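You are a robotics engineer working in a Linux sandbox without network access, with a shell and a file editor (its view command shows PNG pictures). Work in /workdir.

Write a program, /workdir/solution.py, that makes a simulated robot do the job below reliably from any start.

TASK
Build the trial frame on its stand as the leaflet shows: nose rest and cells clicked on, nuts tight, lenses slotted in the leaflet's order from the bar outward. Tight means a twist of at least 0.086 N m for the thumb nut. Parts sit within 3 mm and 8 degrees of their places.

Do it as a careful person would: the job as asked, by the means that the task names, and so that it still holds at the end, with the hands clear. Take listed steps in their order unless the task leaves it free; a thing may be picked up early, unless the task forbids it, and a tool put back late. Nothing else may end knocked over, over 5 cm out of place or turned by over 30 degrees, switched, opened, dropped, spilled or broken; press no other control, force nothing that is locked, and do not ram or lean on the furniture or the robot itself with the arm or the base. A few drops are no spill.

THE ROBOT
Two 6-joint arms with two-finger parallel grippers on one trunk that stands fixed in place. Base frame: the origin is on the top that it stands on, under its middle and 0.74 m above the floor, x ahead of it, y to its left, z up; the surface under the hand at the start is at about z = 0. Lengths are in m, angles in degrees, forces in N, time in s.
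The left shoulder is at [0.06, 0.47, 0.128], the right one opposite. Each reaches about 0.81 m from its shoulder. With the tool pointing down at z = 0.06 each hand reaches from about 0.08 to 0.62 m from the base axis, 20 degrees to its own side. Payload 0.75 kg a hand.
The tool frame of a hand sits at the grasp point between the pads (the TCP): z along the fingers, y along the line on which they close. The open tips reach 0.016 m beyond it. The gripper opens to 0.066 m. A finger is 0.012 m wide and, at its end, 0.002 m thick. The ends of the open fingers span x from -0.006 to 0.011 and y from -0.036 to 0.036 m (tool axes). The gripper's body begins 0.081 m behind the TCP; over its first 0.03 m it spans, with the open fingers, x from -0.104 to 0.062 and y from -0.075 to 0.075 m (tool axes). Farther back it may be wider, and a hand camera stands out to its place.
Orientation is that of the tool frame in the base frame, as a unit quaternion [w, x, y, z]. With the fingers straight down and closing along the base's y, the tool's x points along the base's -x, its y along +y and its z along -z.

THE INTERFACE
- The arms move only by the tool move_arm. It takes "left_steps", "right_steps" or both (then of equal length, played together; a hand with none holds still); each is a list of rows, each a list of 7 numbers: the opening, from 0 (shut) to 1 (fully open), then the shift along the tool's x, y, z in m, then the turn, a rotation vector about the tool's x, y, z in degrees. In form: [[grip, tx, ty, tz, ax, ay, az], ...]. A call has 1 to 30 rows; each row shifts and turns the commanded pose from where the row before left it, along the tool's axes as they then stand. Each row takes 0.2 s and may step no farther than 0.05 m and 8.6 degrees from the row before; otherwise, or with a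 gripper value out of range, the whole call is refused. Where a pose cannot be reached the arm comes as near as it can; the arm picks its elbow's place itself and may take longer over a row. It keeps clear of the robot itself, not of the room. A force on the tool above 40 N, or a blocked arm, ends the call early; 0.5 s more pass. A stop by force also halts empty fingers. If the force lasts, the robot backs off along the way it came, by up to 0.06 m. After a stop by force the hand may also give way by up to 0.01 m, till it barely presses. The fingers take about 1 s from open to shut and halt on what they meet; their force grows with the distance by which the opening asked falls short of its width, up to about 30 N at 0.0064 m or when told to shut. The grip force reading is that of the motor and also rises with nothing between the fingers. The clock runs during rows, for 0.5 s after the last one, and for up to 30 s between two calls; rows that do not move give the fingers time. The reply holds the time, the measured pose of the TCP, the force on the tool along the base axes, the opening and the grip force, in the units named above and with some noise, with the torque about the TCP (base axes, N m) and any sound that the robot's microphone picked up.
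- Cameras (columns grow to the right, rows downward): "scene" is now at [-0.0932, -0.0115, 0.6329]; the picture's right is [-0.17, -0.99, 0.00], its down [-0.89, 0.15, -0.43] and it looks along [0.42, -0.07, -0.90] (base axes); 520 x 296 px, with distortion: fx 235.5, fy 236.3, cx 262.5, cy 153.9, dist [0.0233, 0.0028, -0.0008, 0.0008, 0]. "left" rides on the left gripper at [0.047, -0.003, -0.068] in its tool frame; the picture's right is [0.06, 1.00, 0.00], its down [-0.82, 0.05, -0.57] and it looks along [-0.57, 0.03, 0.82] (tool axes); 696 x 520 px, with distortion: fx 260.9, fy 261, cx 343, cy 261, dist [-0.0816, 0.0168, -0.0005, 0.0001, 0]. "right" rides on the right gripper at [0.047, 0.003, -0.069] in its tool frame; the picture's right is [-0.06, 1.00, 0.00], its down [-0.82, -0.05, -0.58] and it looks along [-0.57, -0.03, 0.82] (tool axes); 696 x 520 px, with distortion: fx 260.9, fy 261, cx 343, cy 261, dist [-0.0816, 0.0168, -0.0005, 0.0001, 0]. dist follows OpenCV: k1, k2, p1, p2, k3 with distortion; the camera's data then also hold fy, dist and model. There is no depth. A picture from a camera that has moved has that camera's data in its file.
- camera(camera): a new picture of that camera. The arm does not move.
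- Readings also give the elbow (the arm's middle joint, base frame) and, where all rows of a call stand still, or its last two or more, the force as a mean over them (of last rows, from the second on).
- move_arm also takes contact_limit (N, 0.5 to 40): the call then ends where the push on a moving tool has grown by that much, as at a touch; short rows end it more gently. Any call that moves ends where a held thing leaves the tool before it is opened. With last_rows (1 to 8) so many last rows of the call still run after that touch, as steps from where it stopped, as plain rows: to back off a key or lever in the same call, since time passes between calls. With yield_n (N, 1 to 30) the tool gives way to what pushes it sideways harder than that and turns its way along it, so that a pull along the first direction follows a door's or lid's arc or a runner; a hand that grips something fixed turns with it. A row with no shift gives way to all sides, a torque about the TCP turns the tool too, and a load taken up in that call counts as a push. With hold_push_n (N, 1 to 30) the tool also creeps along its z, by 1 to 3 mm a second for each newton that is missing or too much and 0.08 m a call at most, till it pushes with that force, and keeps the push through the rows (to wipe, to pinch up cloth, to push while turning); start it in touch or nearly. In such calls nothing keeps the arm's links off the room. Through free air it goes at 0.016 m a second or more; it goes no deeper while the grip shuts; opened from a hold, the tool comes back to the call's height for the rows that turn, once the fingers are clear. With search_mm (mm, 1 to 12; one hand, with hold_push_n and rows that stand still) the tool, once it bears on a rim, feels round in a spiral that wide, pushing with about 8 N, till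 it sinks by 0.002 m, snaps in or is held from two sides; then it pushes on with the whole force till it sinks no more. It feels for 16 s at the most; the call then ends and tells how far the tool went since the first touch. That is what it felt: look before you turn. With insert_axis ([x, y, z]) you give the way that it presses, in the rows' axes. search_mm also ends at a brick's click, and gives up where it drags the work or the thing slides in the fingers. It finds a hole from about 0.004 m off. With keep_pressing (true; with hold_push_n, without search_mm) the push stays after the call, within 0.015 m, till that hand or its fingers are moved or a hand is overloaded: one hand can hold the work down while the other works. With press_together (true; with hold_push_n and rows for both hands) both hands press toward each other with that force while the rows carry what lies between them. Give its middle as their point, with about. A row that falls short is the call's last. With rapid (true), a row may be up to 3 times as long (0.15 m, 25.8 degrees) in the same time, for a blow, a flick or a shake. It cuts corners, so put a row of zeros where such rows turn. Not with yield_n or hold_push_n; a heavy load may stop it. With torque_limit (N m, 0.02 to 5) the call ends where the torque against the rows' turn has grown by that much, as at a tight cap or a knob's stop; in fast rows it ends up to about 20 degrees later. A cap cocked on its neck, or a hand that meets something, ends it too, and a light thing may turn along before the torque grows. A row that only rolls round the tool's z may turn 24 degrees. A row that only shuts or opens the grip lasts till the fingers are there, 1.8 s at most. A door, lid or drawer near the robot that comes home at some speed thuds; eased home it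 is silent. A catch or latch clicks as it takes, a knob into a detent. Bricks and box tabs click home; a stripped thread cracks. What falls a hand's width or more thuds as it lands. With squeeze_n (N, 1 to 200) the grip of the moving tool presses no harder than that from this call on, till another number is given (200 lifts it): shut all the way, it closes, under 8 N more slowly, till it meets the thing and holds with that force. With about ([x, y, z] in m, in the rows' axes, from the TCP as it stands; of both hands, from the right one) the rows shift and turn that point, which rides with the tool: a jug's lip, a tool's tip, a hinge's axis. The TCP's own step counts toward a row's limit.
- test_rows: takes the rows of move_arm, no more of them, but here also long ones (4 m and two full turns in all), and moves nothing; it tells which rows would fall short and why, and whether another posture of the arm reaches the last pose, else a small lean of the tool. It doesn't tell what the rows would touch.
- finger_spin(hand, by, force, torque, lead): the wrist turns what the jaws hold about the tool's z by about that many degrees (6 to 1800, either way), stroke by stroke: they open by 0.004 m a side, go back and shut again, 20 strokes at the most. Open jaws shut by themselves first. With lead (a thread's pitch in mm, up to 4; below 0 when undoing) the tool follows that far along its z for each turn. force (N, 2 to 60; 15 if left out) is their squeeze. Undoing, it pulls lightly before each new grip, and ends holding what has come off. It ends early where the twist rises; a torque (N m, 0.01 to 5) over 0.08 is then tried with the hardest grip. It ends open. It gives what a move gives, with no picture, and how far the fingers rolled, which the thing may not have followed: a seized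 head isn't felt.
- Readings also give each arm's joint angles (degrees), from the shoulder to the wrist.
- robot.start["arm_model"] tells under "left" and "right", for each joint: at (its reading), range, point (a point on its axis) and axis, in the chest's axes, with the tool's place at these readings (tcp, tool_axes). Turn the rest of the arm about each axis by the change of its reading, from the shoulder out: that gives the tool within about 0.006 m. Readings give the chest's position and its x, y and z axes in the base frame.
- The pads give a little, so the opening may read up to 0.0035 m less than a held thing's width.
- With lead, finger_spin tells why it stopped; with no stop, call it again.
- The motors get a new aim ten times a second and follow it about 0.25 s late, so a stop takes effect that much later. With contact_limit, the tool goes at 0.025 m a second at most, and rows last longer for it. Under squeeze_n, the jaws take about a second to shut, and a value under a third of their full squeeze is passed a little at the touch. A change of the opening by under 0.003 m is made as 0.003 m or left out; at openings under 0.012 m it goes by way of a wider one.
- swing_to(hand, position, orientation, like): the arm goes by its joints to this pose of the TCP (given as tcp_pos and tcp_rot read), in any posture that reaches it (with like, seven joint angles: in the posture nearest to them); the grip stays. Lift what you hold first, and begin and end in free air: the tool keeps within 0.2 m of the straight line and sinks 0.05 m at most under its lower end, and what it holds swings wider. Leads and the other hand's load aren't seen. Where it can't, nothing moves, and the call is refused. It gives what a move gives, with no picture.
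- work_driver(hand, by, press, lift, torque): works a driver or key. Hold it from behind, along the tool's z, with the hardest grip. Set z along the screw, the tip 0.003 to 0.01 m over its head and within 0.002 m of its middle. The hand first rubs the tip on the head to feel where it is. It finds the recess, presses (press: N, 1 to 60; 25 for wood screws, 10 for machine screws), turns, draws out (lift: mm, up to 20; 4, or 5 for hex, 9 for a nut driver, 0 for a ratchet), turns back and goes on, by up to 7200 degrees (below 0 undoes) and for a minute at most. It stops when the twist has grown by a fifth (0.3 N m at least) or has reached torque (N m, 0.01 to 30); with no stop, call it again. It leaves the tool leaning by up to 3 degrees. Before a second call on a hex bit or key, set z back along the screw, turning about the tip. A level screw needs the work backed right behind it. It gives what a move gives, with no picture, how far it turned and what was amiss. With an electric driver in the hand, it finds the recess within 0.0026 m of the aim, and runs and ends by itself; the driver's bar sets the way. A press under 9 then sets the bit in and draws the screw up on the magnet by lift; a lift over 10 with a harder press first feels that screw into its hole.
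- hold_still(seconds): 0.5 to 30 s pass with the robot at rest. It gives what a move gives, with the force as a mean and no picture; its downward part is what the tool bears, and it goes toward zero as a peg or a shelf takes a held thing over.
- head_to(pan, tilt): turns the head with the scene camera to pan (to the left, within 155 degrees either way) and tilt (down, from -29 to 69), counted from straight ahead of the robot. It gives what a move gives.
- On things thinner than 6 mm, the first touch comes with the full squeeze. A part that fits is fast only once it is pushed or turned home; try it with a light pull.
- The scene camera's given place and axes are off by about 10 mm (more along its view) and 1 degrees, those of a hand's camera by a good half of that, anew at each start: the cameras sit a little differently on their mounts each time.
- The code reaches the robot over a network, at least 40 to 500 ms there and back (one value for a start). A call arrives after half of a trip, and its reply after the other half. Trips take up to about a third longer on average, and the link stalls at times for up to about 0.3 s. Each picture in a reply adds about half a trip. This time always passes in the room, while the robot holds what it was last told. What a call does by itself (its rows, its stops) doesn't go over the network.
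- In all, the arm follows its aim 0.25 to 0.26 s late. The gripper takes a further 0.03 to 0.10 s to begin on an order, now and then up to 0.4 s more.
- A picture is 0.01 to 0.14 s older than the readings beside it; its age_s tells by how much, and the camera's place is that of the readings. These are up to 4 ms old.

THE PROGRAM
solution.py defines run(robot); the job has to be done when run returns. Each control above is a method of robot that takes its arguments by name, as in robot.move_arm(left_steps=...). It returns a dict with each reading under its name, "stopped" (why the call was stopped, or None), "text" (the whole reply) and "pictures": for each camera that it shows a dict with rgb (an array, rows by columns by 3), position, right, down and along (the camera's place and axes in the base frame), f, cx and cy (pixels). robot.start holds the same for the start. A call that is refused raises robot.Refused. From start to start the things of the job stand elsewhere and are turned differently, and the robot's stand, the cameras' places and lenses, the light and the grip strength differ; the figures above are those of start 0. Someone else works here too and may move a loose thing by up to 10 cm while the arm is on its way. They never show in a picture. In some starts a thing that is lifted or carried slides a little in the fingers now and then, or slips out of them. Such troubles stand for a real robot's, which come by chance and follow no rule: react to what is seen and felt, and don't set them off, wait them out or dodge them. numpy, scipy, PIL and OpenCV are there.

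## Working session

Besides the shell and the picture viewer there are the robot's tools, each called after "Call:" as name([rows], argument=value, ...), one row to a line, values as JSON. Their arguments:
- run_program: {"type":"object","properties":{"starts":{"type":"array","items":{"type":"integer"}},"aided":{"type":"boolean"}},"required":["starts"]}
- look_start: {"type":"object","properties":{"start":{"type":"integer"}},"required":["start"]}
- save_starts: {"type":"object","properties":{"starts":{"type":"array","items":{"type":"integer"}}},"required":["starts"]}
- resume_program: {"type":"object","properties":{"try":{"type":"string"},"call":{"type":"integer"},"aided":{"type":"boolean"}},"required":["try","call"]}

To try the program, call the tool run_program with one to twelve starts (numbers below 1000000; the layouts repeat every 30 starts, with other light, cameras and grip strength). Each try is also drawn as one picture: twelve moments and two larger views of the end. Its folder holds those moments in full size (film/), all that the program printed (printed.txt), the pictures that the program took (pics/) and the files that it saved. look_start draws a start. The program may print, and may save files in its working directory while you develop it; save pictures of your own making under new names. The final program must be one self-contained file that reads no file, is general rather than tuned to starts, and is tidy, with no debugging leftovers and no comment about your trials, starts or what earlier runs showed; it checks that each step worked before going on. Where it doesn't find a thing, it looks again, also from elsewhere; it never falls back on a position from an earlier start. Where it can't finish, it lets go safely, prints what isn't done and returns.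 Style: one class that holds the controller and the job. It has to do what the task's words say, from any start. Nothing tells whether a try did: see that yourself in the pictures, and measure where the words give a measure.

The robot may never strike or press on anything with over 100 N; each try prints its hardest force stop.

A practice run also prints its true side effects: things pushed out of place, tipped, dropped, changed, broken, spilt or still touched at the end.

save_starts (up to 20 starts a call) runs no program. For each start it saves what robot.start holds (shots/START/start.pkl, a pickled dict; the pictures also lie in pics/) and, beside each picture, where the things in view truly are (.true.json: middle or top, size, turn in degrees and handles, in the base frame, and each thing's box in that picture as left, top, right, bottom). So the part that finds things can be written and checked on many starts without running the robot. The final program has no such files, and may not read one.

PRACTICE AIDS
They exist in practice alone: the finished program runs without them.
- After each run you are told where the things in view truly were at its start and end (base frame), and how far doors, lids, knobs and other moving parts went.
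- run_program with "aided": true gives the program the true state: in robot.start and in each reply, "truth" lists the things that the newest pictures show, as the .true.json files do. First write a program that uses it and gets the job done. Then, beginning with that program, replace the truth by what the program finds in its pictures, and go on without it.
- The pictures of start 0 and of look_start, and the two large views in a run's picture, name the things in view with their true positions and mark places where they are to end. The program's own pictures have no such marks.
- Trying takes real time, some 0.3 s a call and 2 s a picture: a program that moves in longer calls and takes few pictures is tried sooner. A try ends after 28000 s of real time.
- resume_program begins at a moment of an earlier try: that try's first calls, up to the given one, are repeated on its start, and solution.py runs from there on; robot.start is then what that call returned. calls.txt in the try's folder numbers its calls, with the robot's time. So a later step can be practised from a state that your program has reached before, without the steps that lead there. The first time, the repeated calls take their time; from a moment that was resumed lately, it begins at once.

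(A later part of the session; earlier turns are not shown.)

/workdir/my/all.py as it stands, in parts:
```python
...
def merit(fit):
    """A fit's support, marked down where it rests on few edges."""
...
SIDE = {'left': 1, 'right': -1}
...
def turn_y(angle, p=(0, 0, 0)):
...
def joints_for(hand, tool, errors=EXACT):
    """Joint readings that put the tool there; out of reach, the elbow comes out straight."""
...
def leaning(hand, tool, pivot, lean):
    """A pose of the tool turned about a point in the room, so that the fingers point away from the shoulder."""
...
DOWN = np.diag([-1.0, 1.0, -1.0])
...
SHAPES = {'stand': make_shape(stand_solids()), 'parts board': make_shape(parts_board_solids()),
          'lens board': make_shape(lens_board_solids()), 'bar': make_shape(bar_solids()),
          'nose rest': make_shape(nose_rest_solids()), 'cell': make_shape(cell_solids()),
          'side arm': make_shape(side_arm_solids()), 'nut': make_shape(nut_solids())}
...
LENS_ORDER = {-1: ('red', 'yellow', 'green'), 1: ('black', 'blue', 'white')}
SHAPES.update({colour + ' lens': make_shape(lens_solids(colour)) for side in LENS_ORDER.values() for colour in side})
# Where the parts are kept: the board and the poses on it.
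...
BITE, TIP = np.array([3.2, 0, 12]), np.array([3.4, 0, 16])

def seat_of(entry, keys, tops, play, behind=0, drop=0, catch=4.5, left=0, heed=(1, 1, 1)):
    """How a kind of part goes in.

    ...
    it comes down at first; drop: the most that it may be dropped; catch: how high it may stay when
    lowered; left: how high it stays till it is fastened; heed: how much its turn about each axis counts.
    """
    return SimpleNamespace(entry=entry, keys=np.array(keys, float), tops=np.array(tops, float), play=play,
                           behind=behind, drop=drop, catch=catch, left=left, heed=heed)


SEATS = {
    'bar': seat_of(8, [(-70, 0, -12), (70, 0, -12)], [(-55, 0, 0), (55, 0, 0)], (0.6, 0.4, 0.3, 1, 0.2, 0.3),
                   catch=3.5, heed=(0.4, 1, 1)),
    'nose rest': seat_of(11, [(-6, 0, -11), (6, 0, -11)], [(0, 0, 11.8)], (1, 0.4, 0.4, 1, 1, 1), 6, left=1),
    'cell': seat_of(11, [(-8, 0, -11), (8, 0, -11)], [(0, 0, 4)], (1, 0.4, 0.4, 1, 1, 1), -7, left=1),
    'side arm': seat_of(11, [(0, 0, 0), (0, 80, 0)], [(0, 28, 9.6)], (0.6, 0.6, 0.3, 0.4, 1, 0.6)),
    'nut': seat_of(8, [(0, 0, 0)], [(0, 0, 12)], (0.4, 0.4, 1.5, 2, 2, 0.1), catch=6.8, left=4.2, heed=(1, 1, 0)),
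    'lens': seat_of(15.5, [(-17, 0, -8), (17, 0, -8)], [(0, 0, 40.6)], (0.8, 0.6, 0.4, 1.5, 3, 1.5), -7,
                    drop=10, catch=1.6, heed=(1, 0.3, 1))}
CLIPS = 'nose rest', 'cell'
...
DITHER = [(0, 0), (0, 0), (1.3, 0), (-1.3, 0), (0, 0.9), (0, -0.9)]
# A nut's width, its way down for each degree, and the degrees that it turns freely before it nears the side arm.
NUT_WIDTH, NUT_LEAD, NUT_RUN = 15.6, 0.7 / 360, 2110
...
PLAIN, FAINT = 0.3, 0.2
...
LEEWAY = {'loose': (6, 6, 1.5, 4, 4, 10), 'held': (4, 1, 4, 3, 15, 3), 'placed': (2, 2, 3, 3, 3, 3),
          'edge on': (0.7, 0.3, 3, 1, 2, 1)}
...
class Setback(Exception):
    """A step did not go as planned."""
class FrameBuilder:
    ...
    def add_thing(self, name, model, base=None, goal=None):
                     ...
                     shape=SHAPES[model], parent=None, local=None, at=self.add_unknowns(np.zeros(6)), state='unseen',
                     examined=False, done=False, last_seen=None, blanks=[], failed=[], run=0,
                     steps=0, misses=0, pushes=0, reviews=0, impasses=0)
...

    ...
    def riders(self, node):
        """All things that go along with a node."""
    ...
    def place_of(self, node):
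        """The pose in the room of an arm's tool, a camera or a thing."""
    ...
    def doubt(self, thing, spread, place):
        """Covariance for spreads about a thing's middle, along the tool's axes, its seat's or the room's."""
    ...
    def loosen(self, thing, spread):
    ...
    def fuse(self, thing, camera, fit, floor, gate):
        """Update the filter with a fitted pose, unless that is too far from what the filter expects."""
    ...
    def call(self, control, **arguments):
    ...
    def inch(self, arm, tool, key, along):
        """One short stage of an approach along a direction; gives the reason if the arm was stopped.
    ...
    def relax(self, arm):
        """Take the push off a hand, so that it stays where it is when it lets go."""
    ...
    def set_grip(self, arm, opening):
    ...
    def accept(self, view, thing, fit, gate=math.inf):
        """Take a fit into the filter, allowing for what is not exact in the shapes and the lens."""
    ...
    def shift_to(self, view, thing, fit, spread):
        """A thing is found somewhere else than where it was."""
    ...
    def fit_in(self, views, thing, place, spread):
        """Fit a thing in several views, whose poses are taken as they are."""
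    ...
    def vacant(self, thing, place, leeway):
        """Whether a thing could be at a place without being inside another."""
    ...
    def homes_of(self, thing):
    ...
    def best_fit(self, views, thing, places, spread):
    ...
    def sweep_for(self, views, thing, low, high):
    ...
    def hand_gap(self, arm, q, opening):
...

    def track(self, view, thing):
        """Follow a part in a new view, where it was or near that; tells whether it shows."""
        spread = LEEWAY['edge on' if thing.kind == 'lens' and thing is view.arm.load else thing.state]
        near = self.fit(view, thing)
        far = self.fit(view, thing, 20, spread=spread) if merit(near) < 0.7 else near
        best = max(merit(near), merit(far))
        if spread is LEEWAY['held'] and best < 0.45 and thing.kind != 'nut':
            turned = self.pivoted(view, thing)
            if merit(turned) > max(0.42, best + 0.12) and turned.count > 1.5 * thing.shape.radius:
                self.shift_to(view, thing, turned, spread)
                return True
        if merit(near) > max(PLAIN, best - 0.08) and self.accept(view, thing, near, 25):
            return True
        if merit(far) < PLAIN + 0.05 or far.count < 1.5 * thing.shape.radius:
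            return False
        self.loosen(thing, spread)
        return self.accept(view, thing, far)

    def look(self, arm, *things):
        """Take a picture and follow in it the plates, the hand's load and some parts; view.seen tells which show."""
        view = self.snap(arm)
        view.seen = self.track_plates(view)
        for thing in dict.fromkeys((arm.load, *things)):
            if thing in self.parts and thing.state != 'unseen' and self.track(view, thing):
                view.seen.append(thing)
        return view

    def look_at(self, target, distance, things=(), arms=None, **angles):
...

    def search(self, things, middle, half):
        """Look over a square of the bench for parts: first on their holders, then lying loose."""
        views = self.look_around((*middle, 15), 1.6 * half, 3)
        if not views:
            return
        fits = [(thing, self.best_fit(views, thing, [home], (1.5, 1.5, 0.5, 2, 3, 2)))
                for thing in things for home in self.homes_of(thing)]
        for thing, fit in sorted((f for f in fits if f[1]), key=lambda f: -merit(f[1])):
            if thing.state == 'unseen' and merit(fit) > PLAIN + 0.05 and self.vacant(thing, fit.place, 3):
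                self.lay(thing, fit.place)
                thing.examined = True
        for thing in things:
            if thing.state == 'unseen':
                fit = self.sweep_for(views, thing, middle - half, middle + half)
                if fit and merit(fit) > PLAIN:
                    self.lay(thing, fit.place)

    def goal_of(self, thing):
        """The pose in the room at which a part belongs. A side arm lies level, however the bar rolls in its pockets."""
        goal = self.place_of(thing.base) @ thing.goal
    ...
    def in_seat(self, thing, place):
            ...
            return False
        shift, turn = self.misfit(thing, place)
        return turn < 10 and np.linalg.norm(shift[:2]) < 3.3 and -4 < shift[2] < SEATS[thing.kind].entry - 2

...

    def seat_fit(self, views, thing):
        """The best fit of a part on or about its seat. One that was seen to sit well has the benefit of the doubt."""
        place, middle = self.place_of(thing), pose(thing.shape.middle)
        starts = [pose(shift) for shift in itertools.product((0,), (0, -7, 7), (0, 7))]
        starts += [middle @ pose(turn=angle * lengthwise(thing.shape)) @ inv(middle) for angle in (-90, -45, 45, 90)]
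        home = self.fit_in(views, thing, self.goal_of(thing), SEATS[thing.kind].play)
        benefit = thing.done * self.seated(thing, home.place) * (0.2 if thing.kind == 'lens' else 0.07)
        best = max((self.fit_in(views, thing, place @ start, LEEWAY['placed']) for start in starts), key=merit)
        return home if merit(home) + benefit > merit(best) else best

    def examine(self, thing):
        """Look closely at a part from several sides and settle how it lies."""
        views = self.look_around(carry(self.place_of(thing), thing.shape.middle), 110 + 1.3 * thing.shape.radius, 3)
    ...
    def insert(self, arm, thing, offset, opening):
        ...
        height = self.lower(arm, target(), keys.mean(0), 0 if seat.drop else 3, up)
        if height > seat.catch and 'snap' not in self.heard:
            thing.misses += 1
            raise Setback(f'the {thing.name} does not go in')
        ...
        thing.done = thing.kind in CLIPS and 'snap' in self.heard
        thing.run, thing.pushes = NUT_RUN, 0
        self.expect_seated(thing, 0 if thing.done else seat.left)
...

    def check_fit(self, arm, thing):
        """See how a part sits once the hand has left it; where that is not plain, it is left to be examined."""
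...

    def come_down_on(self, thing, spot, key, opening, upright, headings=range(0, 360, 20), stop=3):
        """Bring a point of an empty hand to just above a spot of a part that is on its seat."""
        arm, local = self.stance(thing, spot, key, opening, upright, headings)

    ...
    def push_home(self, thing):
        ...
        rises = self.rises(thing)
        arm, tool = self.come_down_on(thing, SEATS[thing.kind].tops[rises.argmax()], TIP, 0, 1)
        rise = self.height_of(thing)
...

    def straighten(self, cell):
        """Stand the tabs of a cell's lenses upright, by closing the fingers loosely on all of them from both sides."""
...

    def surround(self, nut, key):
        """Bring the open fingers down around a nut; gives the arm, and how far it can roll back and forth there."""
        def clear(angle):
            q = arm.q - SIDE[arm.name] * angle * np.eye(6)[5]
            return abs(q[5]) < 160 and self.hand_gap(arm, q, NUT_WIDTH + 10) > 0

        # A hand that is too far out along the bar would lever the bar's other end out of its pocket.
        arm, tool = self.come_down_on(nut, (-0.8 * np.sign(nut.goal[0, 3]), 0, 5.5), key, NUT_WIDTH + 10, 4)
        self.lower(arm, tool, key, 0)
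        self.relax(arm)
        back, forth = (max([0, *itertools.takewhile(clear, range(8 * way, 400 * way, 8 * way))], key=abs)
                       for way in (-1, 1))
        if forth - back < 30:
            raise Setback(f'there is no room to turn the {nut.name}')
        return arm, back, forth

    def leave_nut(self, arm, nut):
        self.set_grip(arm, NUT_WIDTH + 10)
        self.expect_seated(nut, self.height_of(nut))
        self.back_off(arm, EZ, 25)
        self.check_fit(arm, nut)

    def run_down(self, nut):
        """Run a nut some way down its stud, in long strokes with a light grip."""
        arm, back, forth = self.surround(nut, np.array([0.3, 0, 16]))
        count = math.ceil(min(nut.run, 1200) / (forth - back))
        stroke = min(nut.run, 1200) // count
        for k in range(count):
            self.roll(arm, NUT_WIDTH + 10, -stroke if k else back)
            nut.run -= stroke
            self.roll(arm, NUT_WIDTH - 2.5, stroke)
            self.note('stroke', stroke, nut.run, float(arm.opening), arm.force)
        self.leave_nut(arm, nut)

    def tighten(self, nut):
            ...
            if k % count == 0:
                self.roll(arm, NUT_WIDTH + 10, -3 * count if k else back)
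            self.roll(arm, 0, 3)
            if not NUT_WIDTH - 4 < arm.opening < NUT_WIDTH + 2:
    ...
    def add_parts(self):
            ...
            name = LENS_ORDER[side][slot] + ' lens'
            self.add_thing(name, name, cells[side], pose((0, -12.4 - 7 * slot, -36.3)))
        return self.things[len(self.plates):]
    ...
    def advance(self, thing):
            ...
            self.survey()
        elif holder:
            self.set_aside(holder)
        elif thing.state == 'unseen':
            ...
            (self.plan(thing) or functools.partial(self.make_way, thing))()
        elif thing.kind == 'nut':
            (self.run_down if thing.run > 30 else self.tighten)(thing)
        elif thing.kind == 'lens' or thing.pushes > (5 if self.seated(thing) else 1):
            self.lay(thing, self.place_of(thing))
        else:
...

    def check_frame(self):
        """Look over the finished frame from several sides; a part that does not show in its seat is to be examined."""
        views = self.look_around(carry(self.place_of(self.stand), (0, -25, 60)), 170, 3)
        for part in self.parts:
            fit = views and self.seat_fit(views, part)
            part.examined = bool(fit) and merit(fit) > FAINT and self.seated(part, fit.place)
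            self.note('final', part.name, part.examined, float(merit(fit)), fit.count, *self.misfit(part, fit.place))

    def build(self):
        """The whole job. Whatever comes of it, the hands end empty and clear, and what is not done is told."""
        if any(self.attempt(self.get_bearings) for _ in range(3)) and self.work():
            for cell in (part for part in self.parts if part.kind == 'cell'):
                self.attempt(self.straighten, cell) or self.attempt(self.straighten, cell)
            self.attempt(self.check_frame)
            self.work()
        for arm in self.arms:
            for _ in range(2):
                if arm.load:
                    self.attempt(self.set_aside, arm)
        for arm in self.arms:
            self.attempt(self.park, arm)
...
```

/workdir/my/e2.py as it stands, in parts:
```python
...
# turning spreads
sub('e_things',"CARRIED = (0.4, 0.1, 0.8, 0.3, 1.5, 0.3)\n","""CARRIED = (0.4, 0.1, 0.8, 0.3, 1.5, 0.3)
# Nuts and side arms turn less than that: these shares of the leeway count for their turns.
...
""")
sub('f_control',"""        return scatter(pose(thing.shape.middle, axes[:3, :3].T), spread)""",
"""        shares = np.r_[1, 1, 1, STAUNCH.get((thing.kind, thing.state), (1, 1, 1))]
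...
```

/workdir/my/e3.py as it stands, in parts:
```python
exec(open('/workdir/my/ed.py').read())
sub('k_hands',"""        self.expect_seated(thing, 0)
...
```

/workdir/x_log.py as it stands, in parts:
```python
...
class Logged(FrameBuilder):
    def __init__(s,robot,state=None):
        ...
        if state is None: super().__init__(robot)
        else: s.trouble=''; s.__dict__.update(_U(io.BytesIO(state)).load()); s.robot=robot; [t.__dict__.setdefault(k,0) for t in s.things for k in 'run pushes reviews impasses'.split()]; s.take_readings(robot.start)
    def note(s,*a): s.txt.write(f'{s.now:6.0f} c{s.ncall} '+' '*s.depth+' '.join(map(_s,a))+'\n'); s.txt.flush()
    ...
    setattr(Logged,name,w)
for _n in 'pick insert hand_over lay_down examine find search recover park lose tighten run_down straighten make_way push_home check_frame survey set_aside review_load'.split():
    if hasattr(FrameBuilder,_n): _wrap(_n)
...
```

```bash
cd /workdir && python - <<'E'
exec(open('my/ed.py').read())
# seats
sub('e_things','''def seat_of(entry, keys, tops, play, behind=0, drop=0, catch=4.5, left=0, heed=(1, 1, 1)):''','''def seat_of(entry, keys, tops, play, behind=0, drop=0, catch=4.5, left=0, stray=3.3, heed=(1, 1, 1)):''')
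sub('e_things','''    lowered; left: how high it stays till it is fastened; heed: how much its turn about each axis counts.''','''    lowered; left: how high it stays till it is fastened; stray: how far aside it can be set right
    on the spot; heed: how much its turn about each axis counts.''')
sub('e_things','catch=catch, left=left, heed=heed)','catch=catch, left=left, stray=stray, heed=heed)')
sub('e_things',"'bar': seat_of(8,","'bar': seat_of(10,")
sub('e_things',"catch=3.5, heed=(0.4, 1, 1))","catch=3.5, stray=7, heed=(0.4, 1, 1))")
sub('e_things',"'nut': seat_of(8, [(0, 0, 0)], [(0, 0, 12)], (0.4, 0.4, 1.5, 2, 2, 0.1), catch=6.8, left=4.2,","'nut': seat_of(10, [(0, 0, 0)], [(0, 0, 12)], (0.4, 0.4, 1.5, 2, 2, 0.1), left=4.2,")
sub('e_things',"[(-17, 0, -8), (17, 0, -8)]","[(-17, 0, 0), (17, 0, 0)]")
sub('e_things',"heed=(1, 0.3, 1))}","heed=(1, 0, 1))}")
sub('e_things','''# A nut's width,''','''# Where a nut that stays on top of its stud is tried next.
PROBES = [(0, 2.2), (0, -2.2), (1.8, 0), (-1.8, 0), (0, 0)]
# A nut's width,''')
sub('i_find',"< 3.3 and -4 < shift[2] < SEATS[thing.kind].entry - 2","< seat.stray and -4 < shift[2] < seat.entry - 2")
sub('i_find',"        shift, turn = self.misfit(thing, place)\n        return turn < 10","        (shift, turn), seat = self.misfit(thing, place), SEATS[thing.kind]\n        return turn < 10")
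# tracking
fn('i_find','track','''
    def track(self, view, thing):
        """Follow a part in a new view, where it was or near that; tells whether it shows."""
        spread = LEEWAY['edge on' if thing.kind == 'lens' and thing is view.arm.load else thing.state]
        least = FAINT if thing.kind == 'nut' and thing is view.arm.load else PLAIN
        near = self.fit(view, thing)
        far = self.fit(view, thing, 20, spread=spread) if merit(near) < 0.7 else near
        best = max(merit(near), merit(far))
        if spread is LEEWAY['held'] and best < 0.45 and thing.kind != 'nut':
            turned = self.pivoted(view, thing)
            if merit(turned) > max(0.42, best + 0.12) and turned.count > 1.5 * thing.shape.radius:
                self.shift_to(view, thing, turned, spread)
                return True
        if merit(near) > max(least, best - 0.08) and self.accept(view, thing, near, 25):
            return True
        if merit(far) < least + 0.05 or far.count < 1.5 * thing.shape.radius:
            return False
        self.loosen(thing, spread)
        self.accept(view, thing, far)
        if thing.done:
            # A part that was on its seat is still there, unless the view plainly says otherwise.
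            goal = self.goal_of(thing)
            firmness = np.linalg.inv(self.doubt(thing, SEATS[thing.kind].play, goal))
            self.fuse(thing, thing.base, SimpleNamespace(place=goal, information=firmness, pull=0 * firmness[0]), 0 * firmness, 25)
            view.pose = self.place_of(view.arm.camera)
        return True
''')
fn('i_find','seat_fit','''
    def seat_fit(self, views, thing):
        """The best fit of a part on or about its seat. One that was seen to sit well has the benefit of the doubt."""
        place, middle, lens = self.place_of(thing), pose(thing.shape.middle), thing.kind == 'lens'
        starts = [pose(shift) for shift in itertools.product((0,), (0, -7, 7), (0, 7))]
        starts += [middle @ pose(turn=angle * lengthwise(thing.shape)) @ inv(middle) for angle in (-90, -45, 45, 90)]
        home = max((self.fit_in(views, thing, self.goal_of(thing) @ turn_y(roll), SEATS[thing.kind].play)
                    for roll in (range(-32, 33, 8) if lens else (0,))), key=merit)
        benefit = thing.done * self.seated(thing, home.place) * (0.2 if lens else 0.07)
        best = max((self.fit_in(views, thing, place @ start, LEEWAY['placed']) for start in starts), key=merit)
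        return home if merit(home) + benefit > merit(best) else best
''')
fn('i_find','search','''
    def search(self, things, middle, half):
        """Look over a square of the bench for parts: first on their holders or seats, then lying loose."""
        views = self.look_around((*middle, 15), 1.6 * half, 3)
        if not views:
            return
        places = [(thing, home) for thing in things for home in self.homes_of(thing)]
        places += [(thing, self.goal_of(thing)) for thing in things if thing.fitted and thing.base.state != 'unseen']
        fits = [(thing, self.best_fit(views, thing, [place], (1.5, 1.5, 0.5, 2, 3, 2))) for thing, place in places]
        for thing, fit in sorted((f for f in fits if f[1]), key=lambda f: -merit(f[1])):
            if thing.state == 'unseen' and merit(fit) > PLAIN + 0.05 and self.vacant(thing, fit.place, 3):
                self.take_place(thing, fit.place)
                thing.examined = not thing.fitted
        for thing in things:
            if thing.state == 'unseen':
                fit = self.sweep_for(views, thing, middle - half, middle + half)
                if fit and merit(fit) > PLAIN:
                    self.lay(thing, fit.place)
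''')
sub('f_control',"examined=False, done=False, last_seen=None,","examined=False, fitted=False, done=False, last_seen=None,")
# rolling
fn('f_control','roll','''
    def roll(self, arm, *moves):
        """For each move (opening, angle): set the grip and then turn the hand about its own axis."""
        rows = []
        for opening, angle in moves:
            arm.grip, count = opening / 66, 1 + int(abs(angle) / 23.9)
            rows += [[arm.grip, 0, 0, 0, 0, 0, turn] for turn in [0] + [angle / count] * count]
            arm.aim = arm.aim - SIDE[arm.name] * angle * np.eye(6)[5]
        stopped = self.call('move_arm', **{arm.name + '_steps': rows})['stopped']
        if stopped:
            arm.aim, arm.sure = arm.q, False
        self.check(arm, stopped)
''')
fn('j_plan','stance','''
    def stance(self, thing, spot, key, opening, turns, upright):
        """The best arm and pose, in the frame of a part's seat, to put a point of an empty hand on a spot.

        The hand points down, but for one of the turns (heading, slant, cost) and the lean that its reach calls for.
        """
        seat = self.goal_of(thing) @ pose(self.height_of(thing) * EZ)
        at = carry(seat, spot)
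        points, ways = self.obstacles(thing, at), []
        for arm, lean, (heading, slant, cost) in itertools.product(self.arms, (0, 2, 4, 7, 10, 15, 22), turns):
            axes = rot(yaw_of(seat) * EZ) @ rot(slant * EX) @ rot(heading * EZ) @ DOWN
            tool = leaning(arm.name, pose(at, axes) @ pose(-key), at, lean)
            way = self.way_down(arm, tool, max(0, opening - 10), points, (min(10, opening),), 8)
            if way:
                cost += way[0] + upright * lean + np.abs(joints_for(arm.name, tool, arm.errors) - arm.q).sum() / 30
                ways.append((cost, len(ways), arm, inv(seat) @ tool))
        if not ways:
            raise Setback(f'no hand gets at the {thing.name}')
        return min(ways)[2:]
''')
sub('k_hands','''    def come_down_on(self, thing, spot, key, opening, upright, headings=range(0, 360, 20), stop=3):''','''    def come_down_on(self, thing, spot, key, opening, turns, upright=1, stop=3):''')
sub('k_hands','self.stance(thing, spot, key, opening, upright, headings)','self.stance(thing, spot, key, opening, turns, upright)')
sub('k_hands','SEATS[thing.kind].tops[rises.argmax()], TIP, 0, 1)','SEATS[thing.kind].tops[rises.argmax()], TIP, 0, ANY_WAY)')
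sub('e_things','''# Where a nut that stays''','''# How a hand may be turned over the frame (heading, slant, cost): any way, or closing across the bar or along it.
ANY_WAY = [(heading, 0, 0) for heading in range(0, 360, 20)]
ACROSS = [(heading, 0, 30 * abs(math.sin(heading * RAD))) for heading in range(0, 360, 15)]
ALONG = [(heading, slant, 0) for heading in (-90, 90) for slant in (0, 8, 16, 24)]
# Where a nut that stays''')
sub('k_hands','''        if height > seat.catch and 'snap' not in self.heard:
''','''        if thing.kind == 'nut':
            self.feel_for_stud(arm, thing, target, height)
        elif height > seat.catch and 'snap' not in self.heard:
''')
sub('k_hands','thing.run, thing.pushes = NUT_RUN, 0','thing.fitted, thing.run, thing.pushes = True, NUT_RUN, 0')
sub('k_hands','''    def check_fit(self, arm, thing):''','''    def feel_for_stud(self, arm, nut, target, height):
        """If a nut has not sunk as far as it should, try it a little aside, till it sinks.

        It is never drawn back up: once its thread has caught, the whole frame would come along.
        """
        key, axes, first = nut.local[:3, 3], self.goal_of(nut)[:3, :3], height
        for beside in PROBES if abs(first - SEATS['nut'].left) > 1.9 else ():
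            shift = pose(axes[:, :2] @ beside)
            self.relax(arm)
            for lift in 2, 2.5, 1:
                self.check(arm, self.inch(arm, shift @ target(first + lift), key, -axes[:, 2]))
            if self.lower(arm, shift @ target(first - 4), key, 1, axes[:, 2]) < 1.8:
                break

    def check_fit(self, arm, thing):''')
fn('k_hands','straighten','''
    def reseat(self, bar):
        """Put an end of the bar that has ridden up on its pocket back in, without lifting the other end."""
        spot = np.array([-52, 52])[self.rises(bar).argmax()], 0, -4
        arm, tool = self.come_down_on(bar, spot, BITE, 32, [(0, 0, 0), (180, 0, 0)], stop=0)
        along = self.misfit(bar, self.place_of(bar))[0][0] * self.goal_of(bar)[:3, 0]
        tool, rise = pose(-along) @ tool, self.height_of(bar)
        bar.pushes += 1
        for opening in 20, 12, 5:
            self.set_grip(arm, opening)
        for lift in 1, 1:
            self.check(arm, self.inch(arm, lifted(tool, lift), BITE, -EZ))
        self.lower(arm, tool, BITE, rise + 1)
        self.expect_seated(bar, 0)
        self.let_go(arm, 24)
        self.check_fit(arm, bar)
        for rider in self.riders(bar):
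            rider.examined = rider.examined and rider.kind != 'side arm'

    def straighten(self, cell, slots):
        """Stand the tabs of two lenses in a cell upright, by closing the fingers loosely on them from both sides."""
        spot = 0, np.mean([SLOTS[slot] for slot in slots]), -3.7
        arm, _ = self.come_down_on(cell, spot, TIP, 54, ALONG, stop=0)
        for opening in 42, 30, 21, 15.5, 30, 41:
            self.set_grip(arm, opening)
        self.back_off(arm, EZ, 35)
''')
sub('e_things','''SHAPES.update({colour''','''SLOTS = -12.4, -19.4, -26.4
SHAPES.update({colour''')
sub('l_job','pose((0, -12.4 - 7 * slot, -36.3))','pose((0, SLOTS[slot], -36.3))')
fn('k_hands','surround','''
    def surround(self, nut, key):
        """Bring the open fingers down around a nut; gives the arm, and how far it can roll back and forth there.

        A push along the bar would lever the bar's other end out of its pocket. So the fingers close
        across the bar, a little inward of the nut, and the strokes are short.
        """
        def clear(angle):
            q = arm.q - SIDE[arm.name] * angle * np.eye(6)[5]
            return abs(q[5]) < 160 and self.hand_gap(arm, q, NUT_WIDTH + 10) > 0

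        arm, tool = self.come_down_on(nut, (-0.5 * np.sign(nut.goal[0, 3]), 0, 5.5), key, NUT_WIDTH + 10, ACROSS, 4)
        self.lower(arm, tool, key, 0)
        self.relax(arm)
        back, forth = (max([0, *itertools.takewhile(clear, range(5 * way, 40 * way, 5 * way))], key=abs)
                       for way in (-1, 1))
        if forth - back < 25:
            raise Setback(f'there is no room to turn the {nut.name}')
        return arm, back, forth
''')
fn('k_hands','run_down','''
    def run_down(self, nut):
        """Run a nut some way down its stud, with a light grip."""
        arm, back, forth = self.surround(nut, np.array([0.3, 0, 16]))
        count = math.ceil(min(nut.run, 1100) / (forth - back))
        stroke = min(nut.run, 1100) // count
        self.roll(arm, (NUT_WIDTH + 10, back))
        for _ in range(count):
            nut.run -= stroke
            self.roll(arm, (NUT_WIDTH - 2.5, stroke), (NUT_WIDTH - 2.5, 0), (NUT_WIDTH + 8, -stroke))
        self.leave_nut(arm, nut)
''')
sub('k_hands','self.roll(arm, NUT_WIDTH + 10, -3 * count if k else back)','self.roll(arm, (NUT_WIDTH + 10, -3 * count if k else back))')
sub('k_hands','self.roll(arm, 0, 3)','self.roll(arm, (0, 3))')
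sub('l_job','''        elif holder:
''','''        elif holder and (thing.examined or thing.state != 'placed'):
''')
sub('l_job','''        elif thing.kind == 'lens' or thing.pushes''','''        elif thing.kind == 'bar' and thing.pushes < 5:
            self.reseat(thing)
        elif thing.kind == 'lens' or thing.pushes''')
fn('l_job','check_frame','''
    def check_frame(self):
        """Look over the finished frame from several sides; a part that does not show in its seat is to be examined."""
        views = self.look_around(carry(self.place_of(self.stand), (0, -25, 60)), 170, 3)
        for part in self.parts:
            fit = views and self.seat_fit(views, part)
            part.examined = bool(fit) and merit(fit) > FAINT and self.seated(part, fit.place)
            part.askew = part.kind == 'lens' and (not part.examined or abs(gap_in(self.goal_of(part), fit.place)) > 12)
            self.note('final', part.name, part.examined, float(merit(fit)), fit.count, *self.misfit(part, fit.place), float(rotvec(inv(self.goal_of(part)) @ fit.place)[1]))

    def finish(self):
        """Stand the lenses' tabs upright and check the frame, till all is well or that has been tried thrice."""
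        for _ in range(3):
            for cell, slots in itertools.product(self.parts[2:4], ((0, 1), (1, 2))):
                if any(lens.askew for lens in self.riders(cell)):
                    self.attempt(self.straighten, cell, slots) or self.attempt(self.straighten, cell, slots)
            self.attempt(self.check_frame)
            if not self.undone() and not any(part.askew for part in self.parts) or not self.work():
                return
''')
sub('l_job',"abs(gap_in(self.goal_of(part), fit.place)) > 12","abs(rotvec(inv(self.goal_of(part)) @ fit.place)[1]) > 12")
sub('l_job','''            for cell in (part for part in self.parts if part.kind == 'cell'):
                self.attempt(self.straighten, cell) or self.attempt(self.straighten, cell)
            self.attempt(self.check_frame)
            self.work()
''','''            self.finish()
''')
sub('f_control',"examined=False, fitted=False, done=False,","examined=False, fitted=False, done=False, askew=model.endswith(' lens'),\n                    ")
sub('x_log',"'run pushes reviews impasses'","'run pushes reviews impasses fitted askew'")
sub('x_log',"make_way push_home","make_way reseat push_home")
E
grep -n "def restore" -A12 dev.py; grep -n "def turn_y" -A3 src/a_geom.py
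```

```text
75:def restore(e):
76-    B=FrameBuilder.__new__(FrameBuilder); B.__dict__=_U(io.BytesIO(e['state'])).load(); B.cov=np.float64(B.cov); B.robot=None
77-    for a in B.arms: a.state='free'
78-    return B,B.arms[e['arm']=='right']
```

```bash
cd /workdir && ls && wc -l src/*.py
```

```text
build.sh
c.sh
dev.py
ev.sh
final.sh
ins.py
lg.sh
lib.py
my
nl.sh
old
pics
rp.py
runs
shots
solution.py
src
start0
t1.py
t2.py
t3.py
t4.py
t5.py
t6.py
t7.py
t8.py
t9.py
tr.py
v.py
x_exp.py
x_log.py
x_survey.py
x_trim.py
   238 src/a_geom.py
   104 src/b_models.py
   329 src/c_vision.py
   190 src/d_arms.py
   162 src/e_things.py
   267 src/f_control.py
   166 src/g_look.py
   117 src/h_travel.py
   221 src/i_find.py
   188 src/j_plan.py
   379 src/k_hands.py
   133 src/l_job.py
     4 src/m_run.py
  2498 total
```

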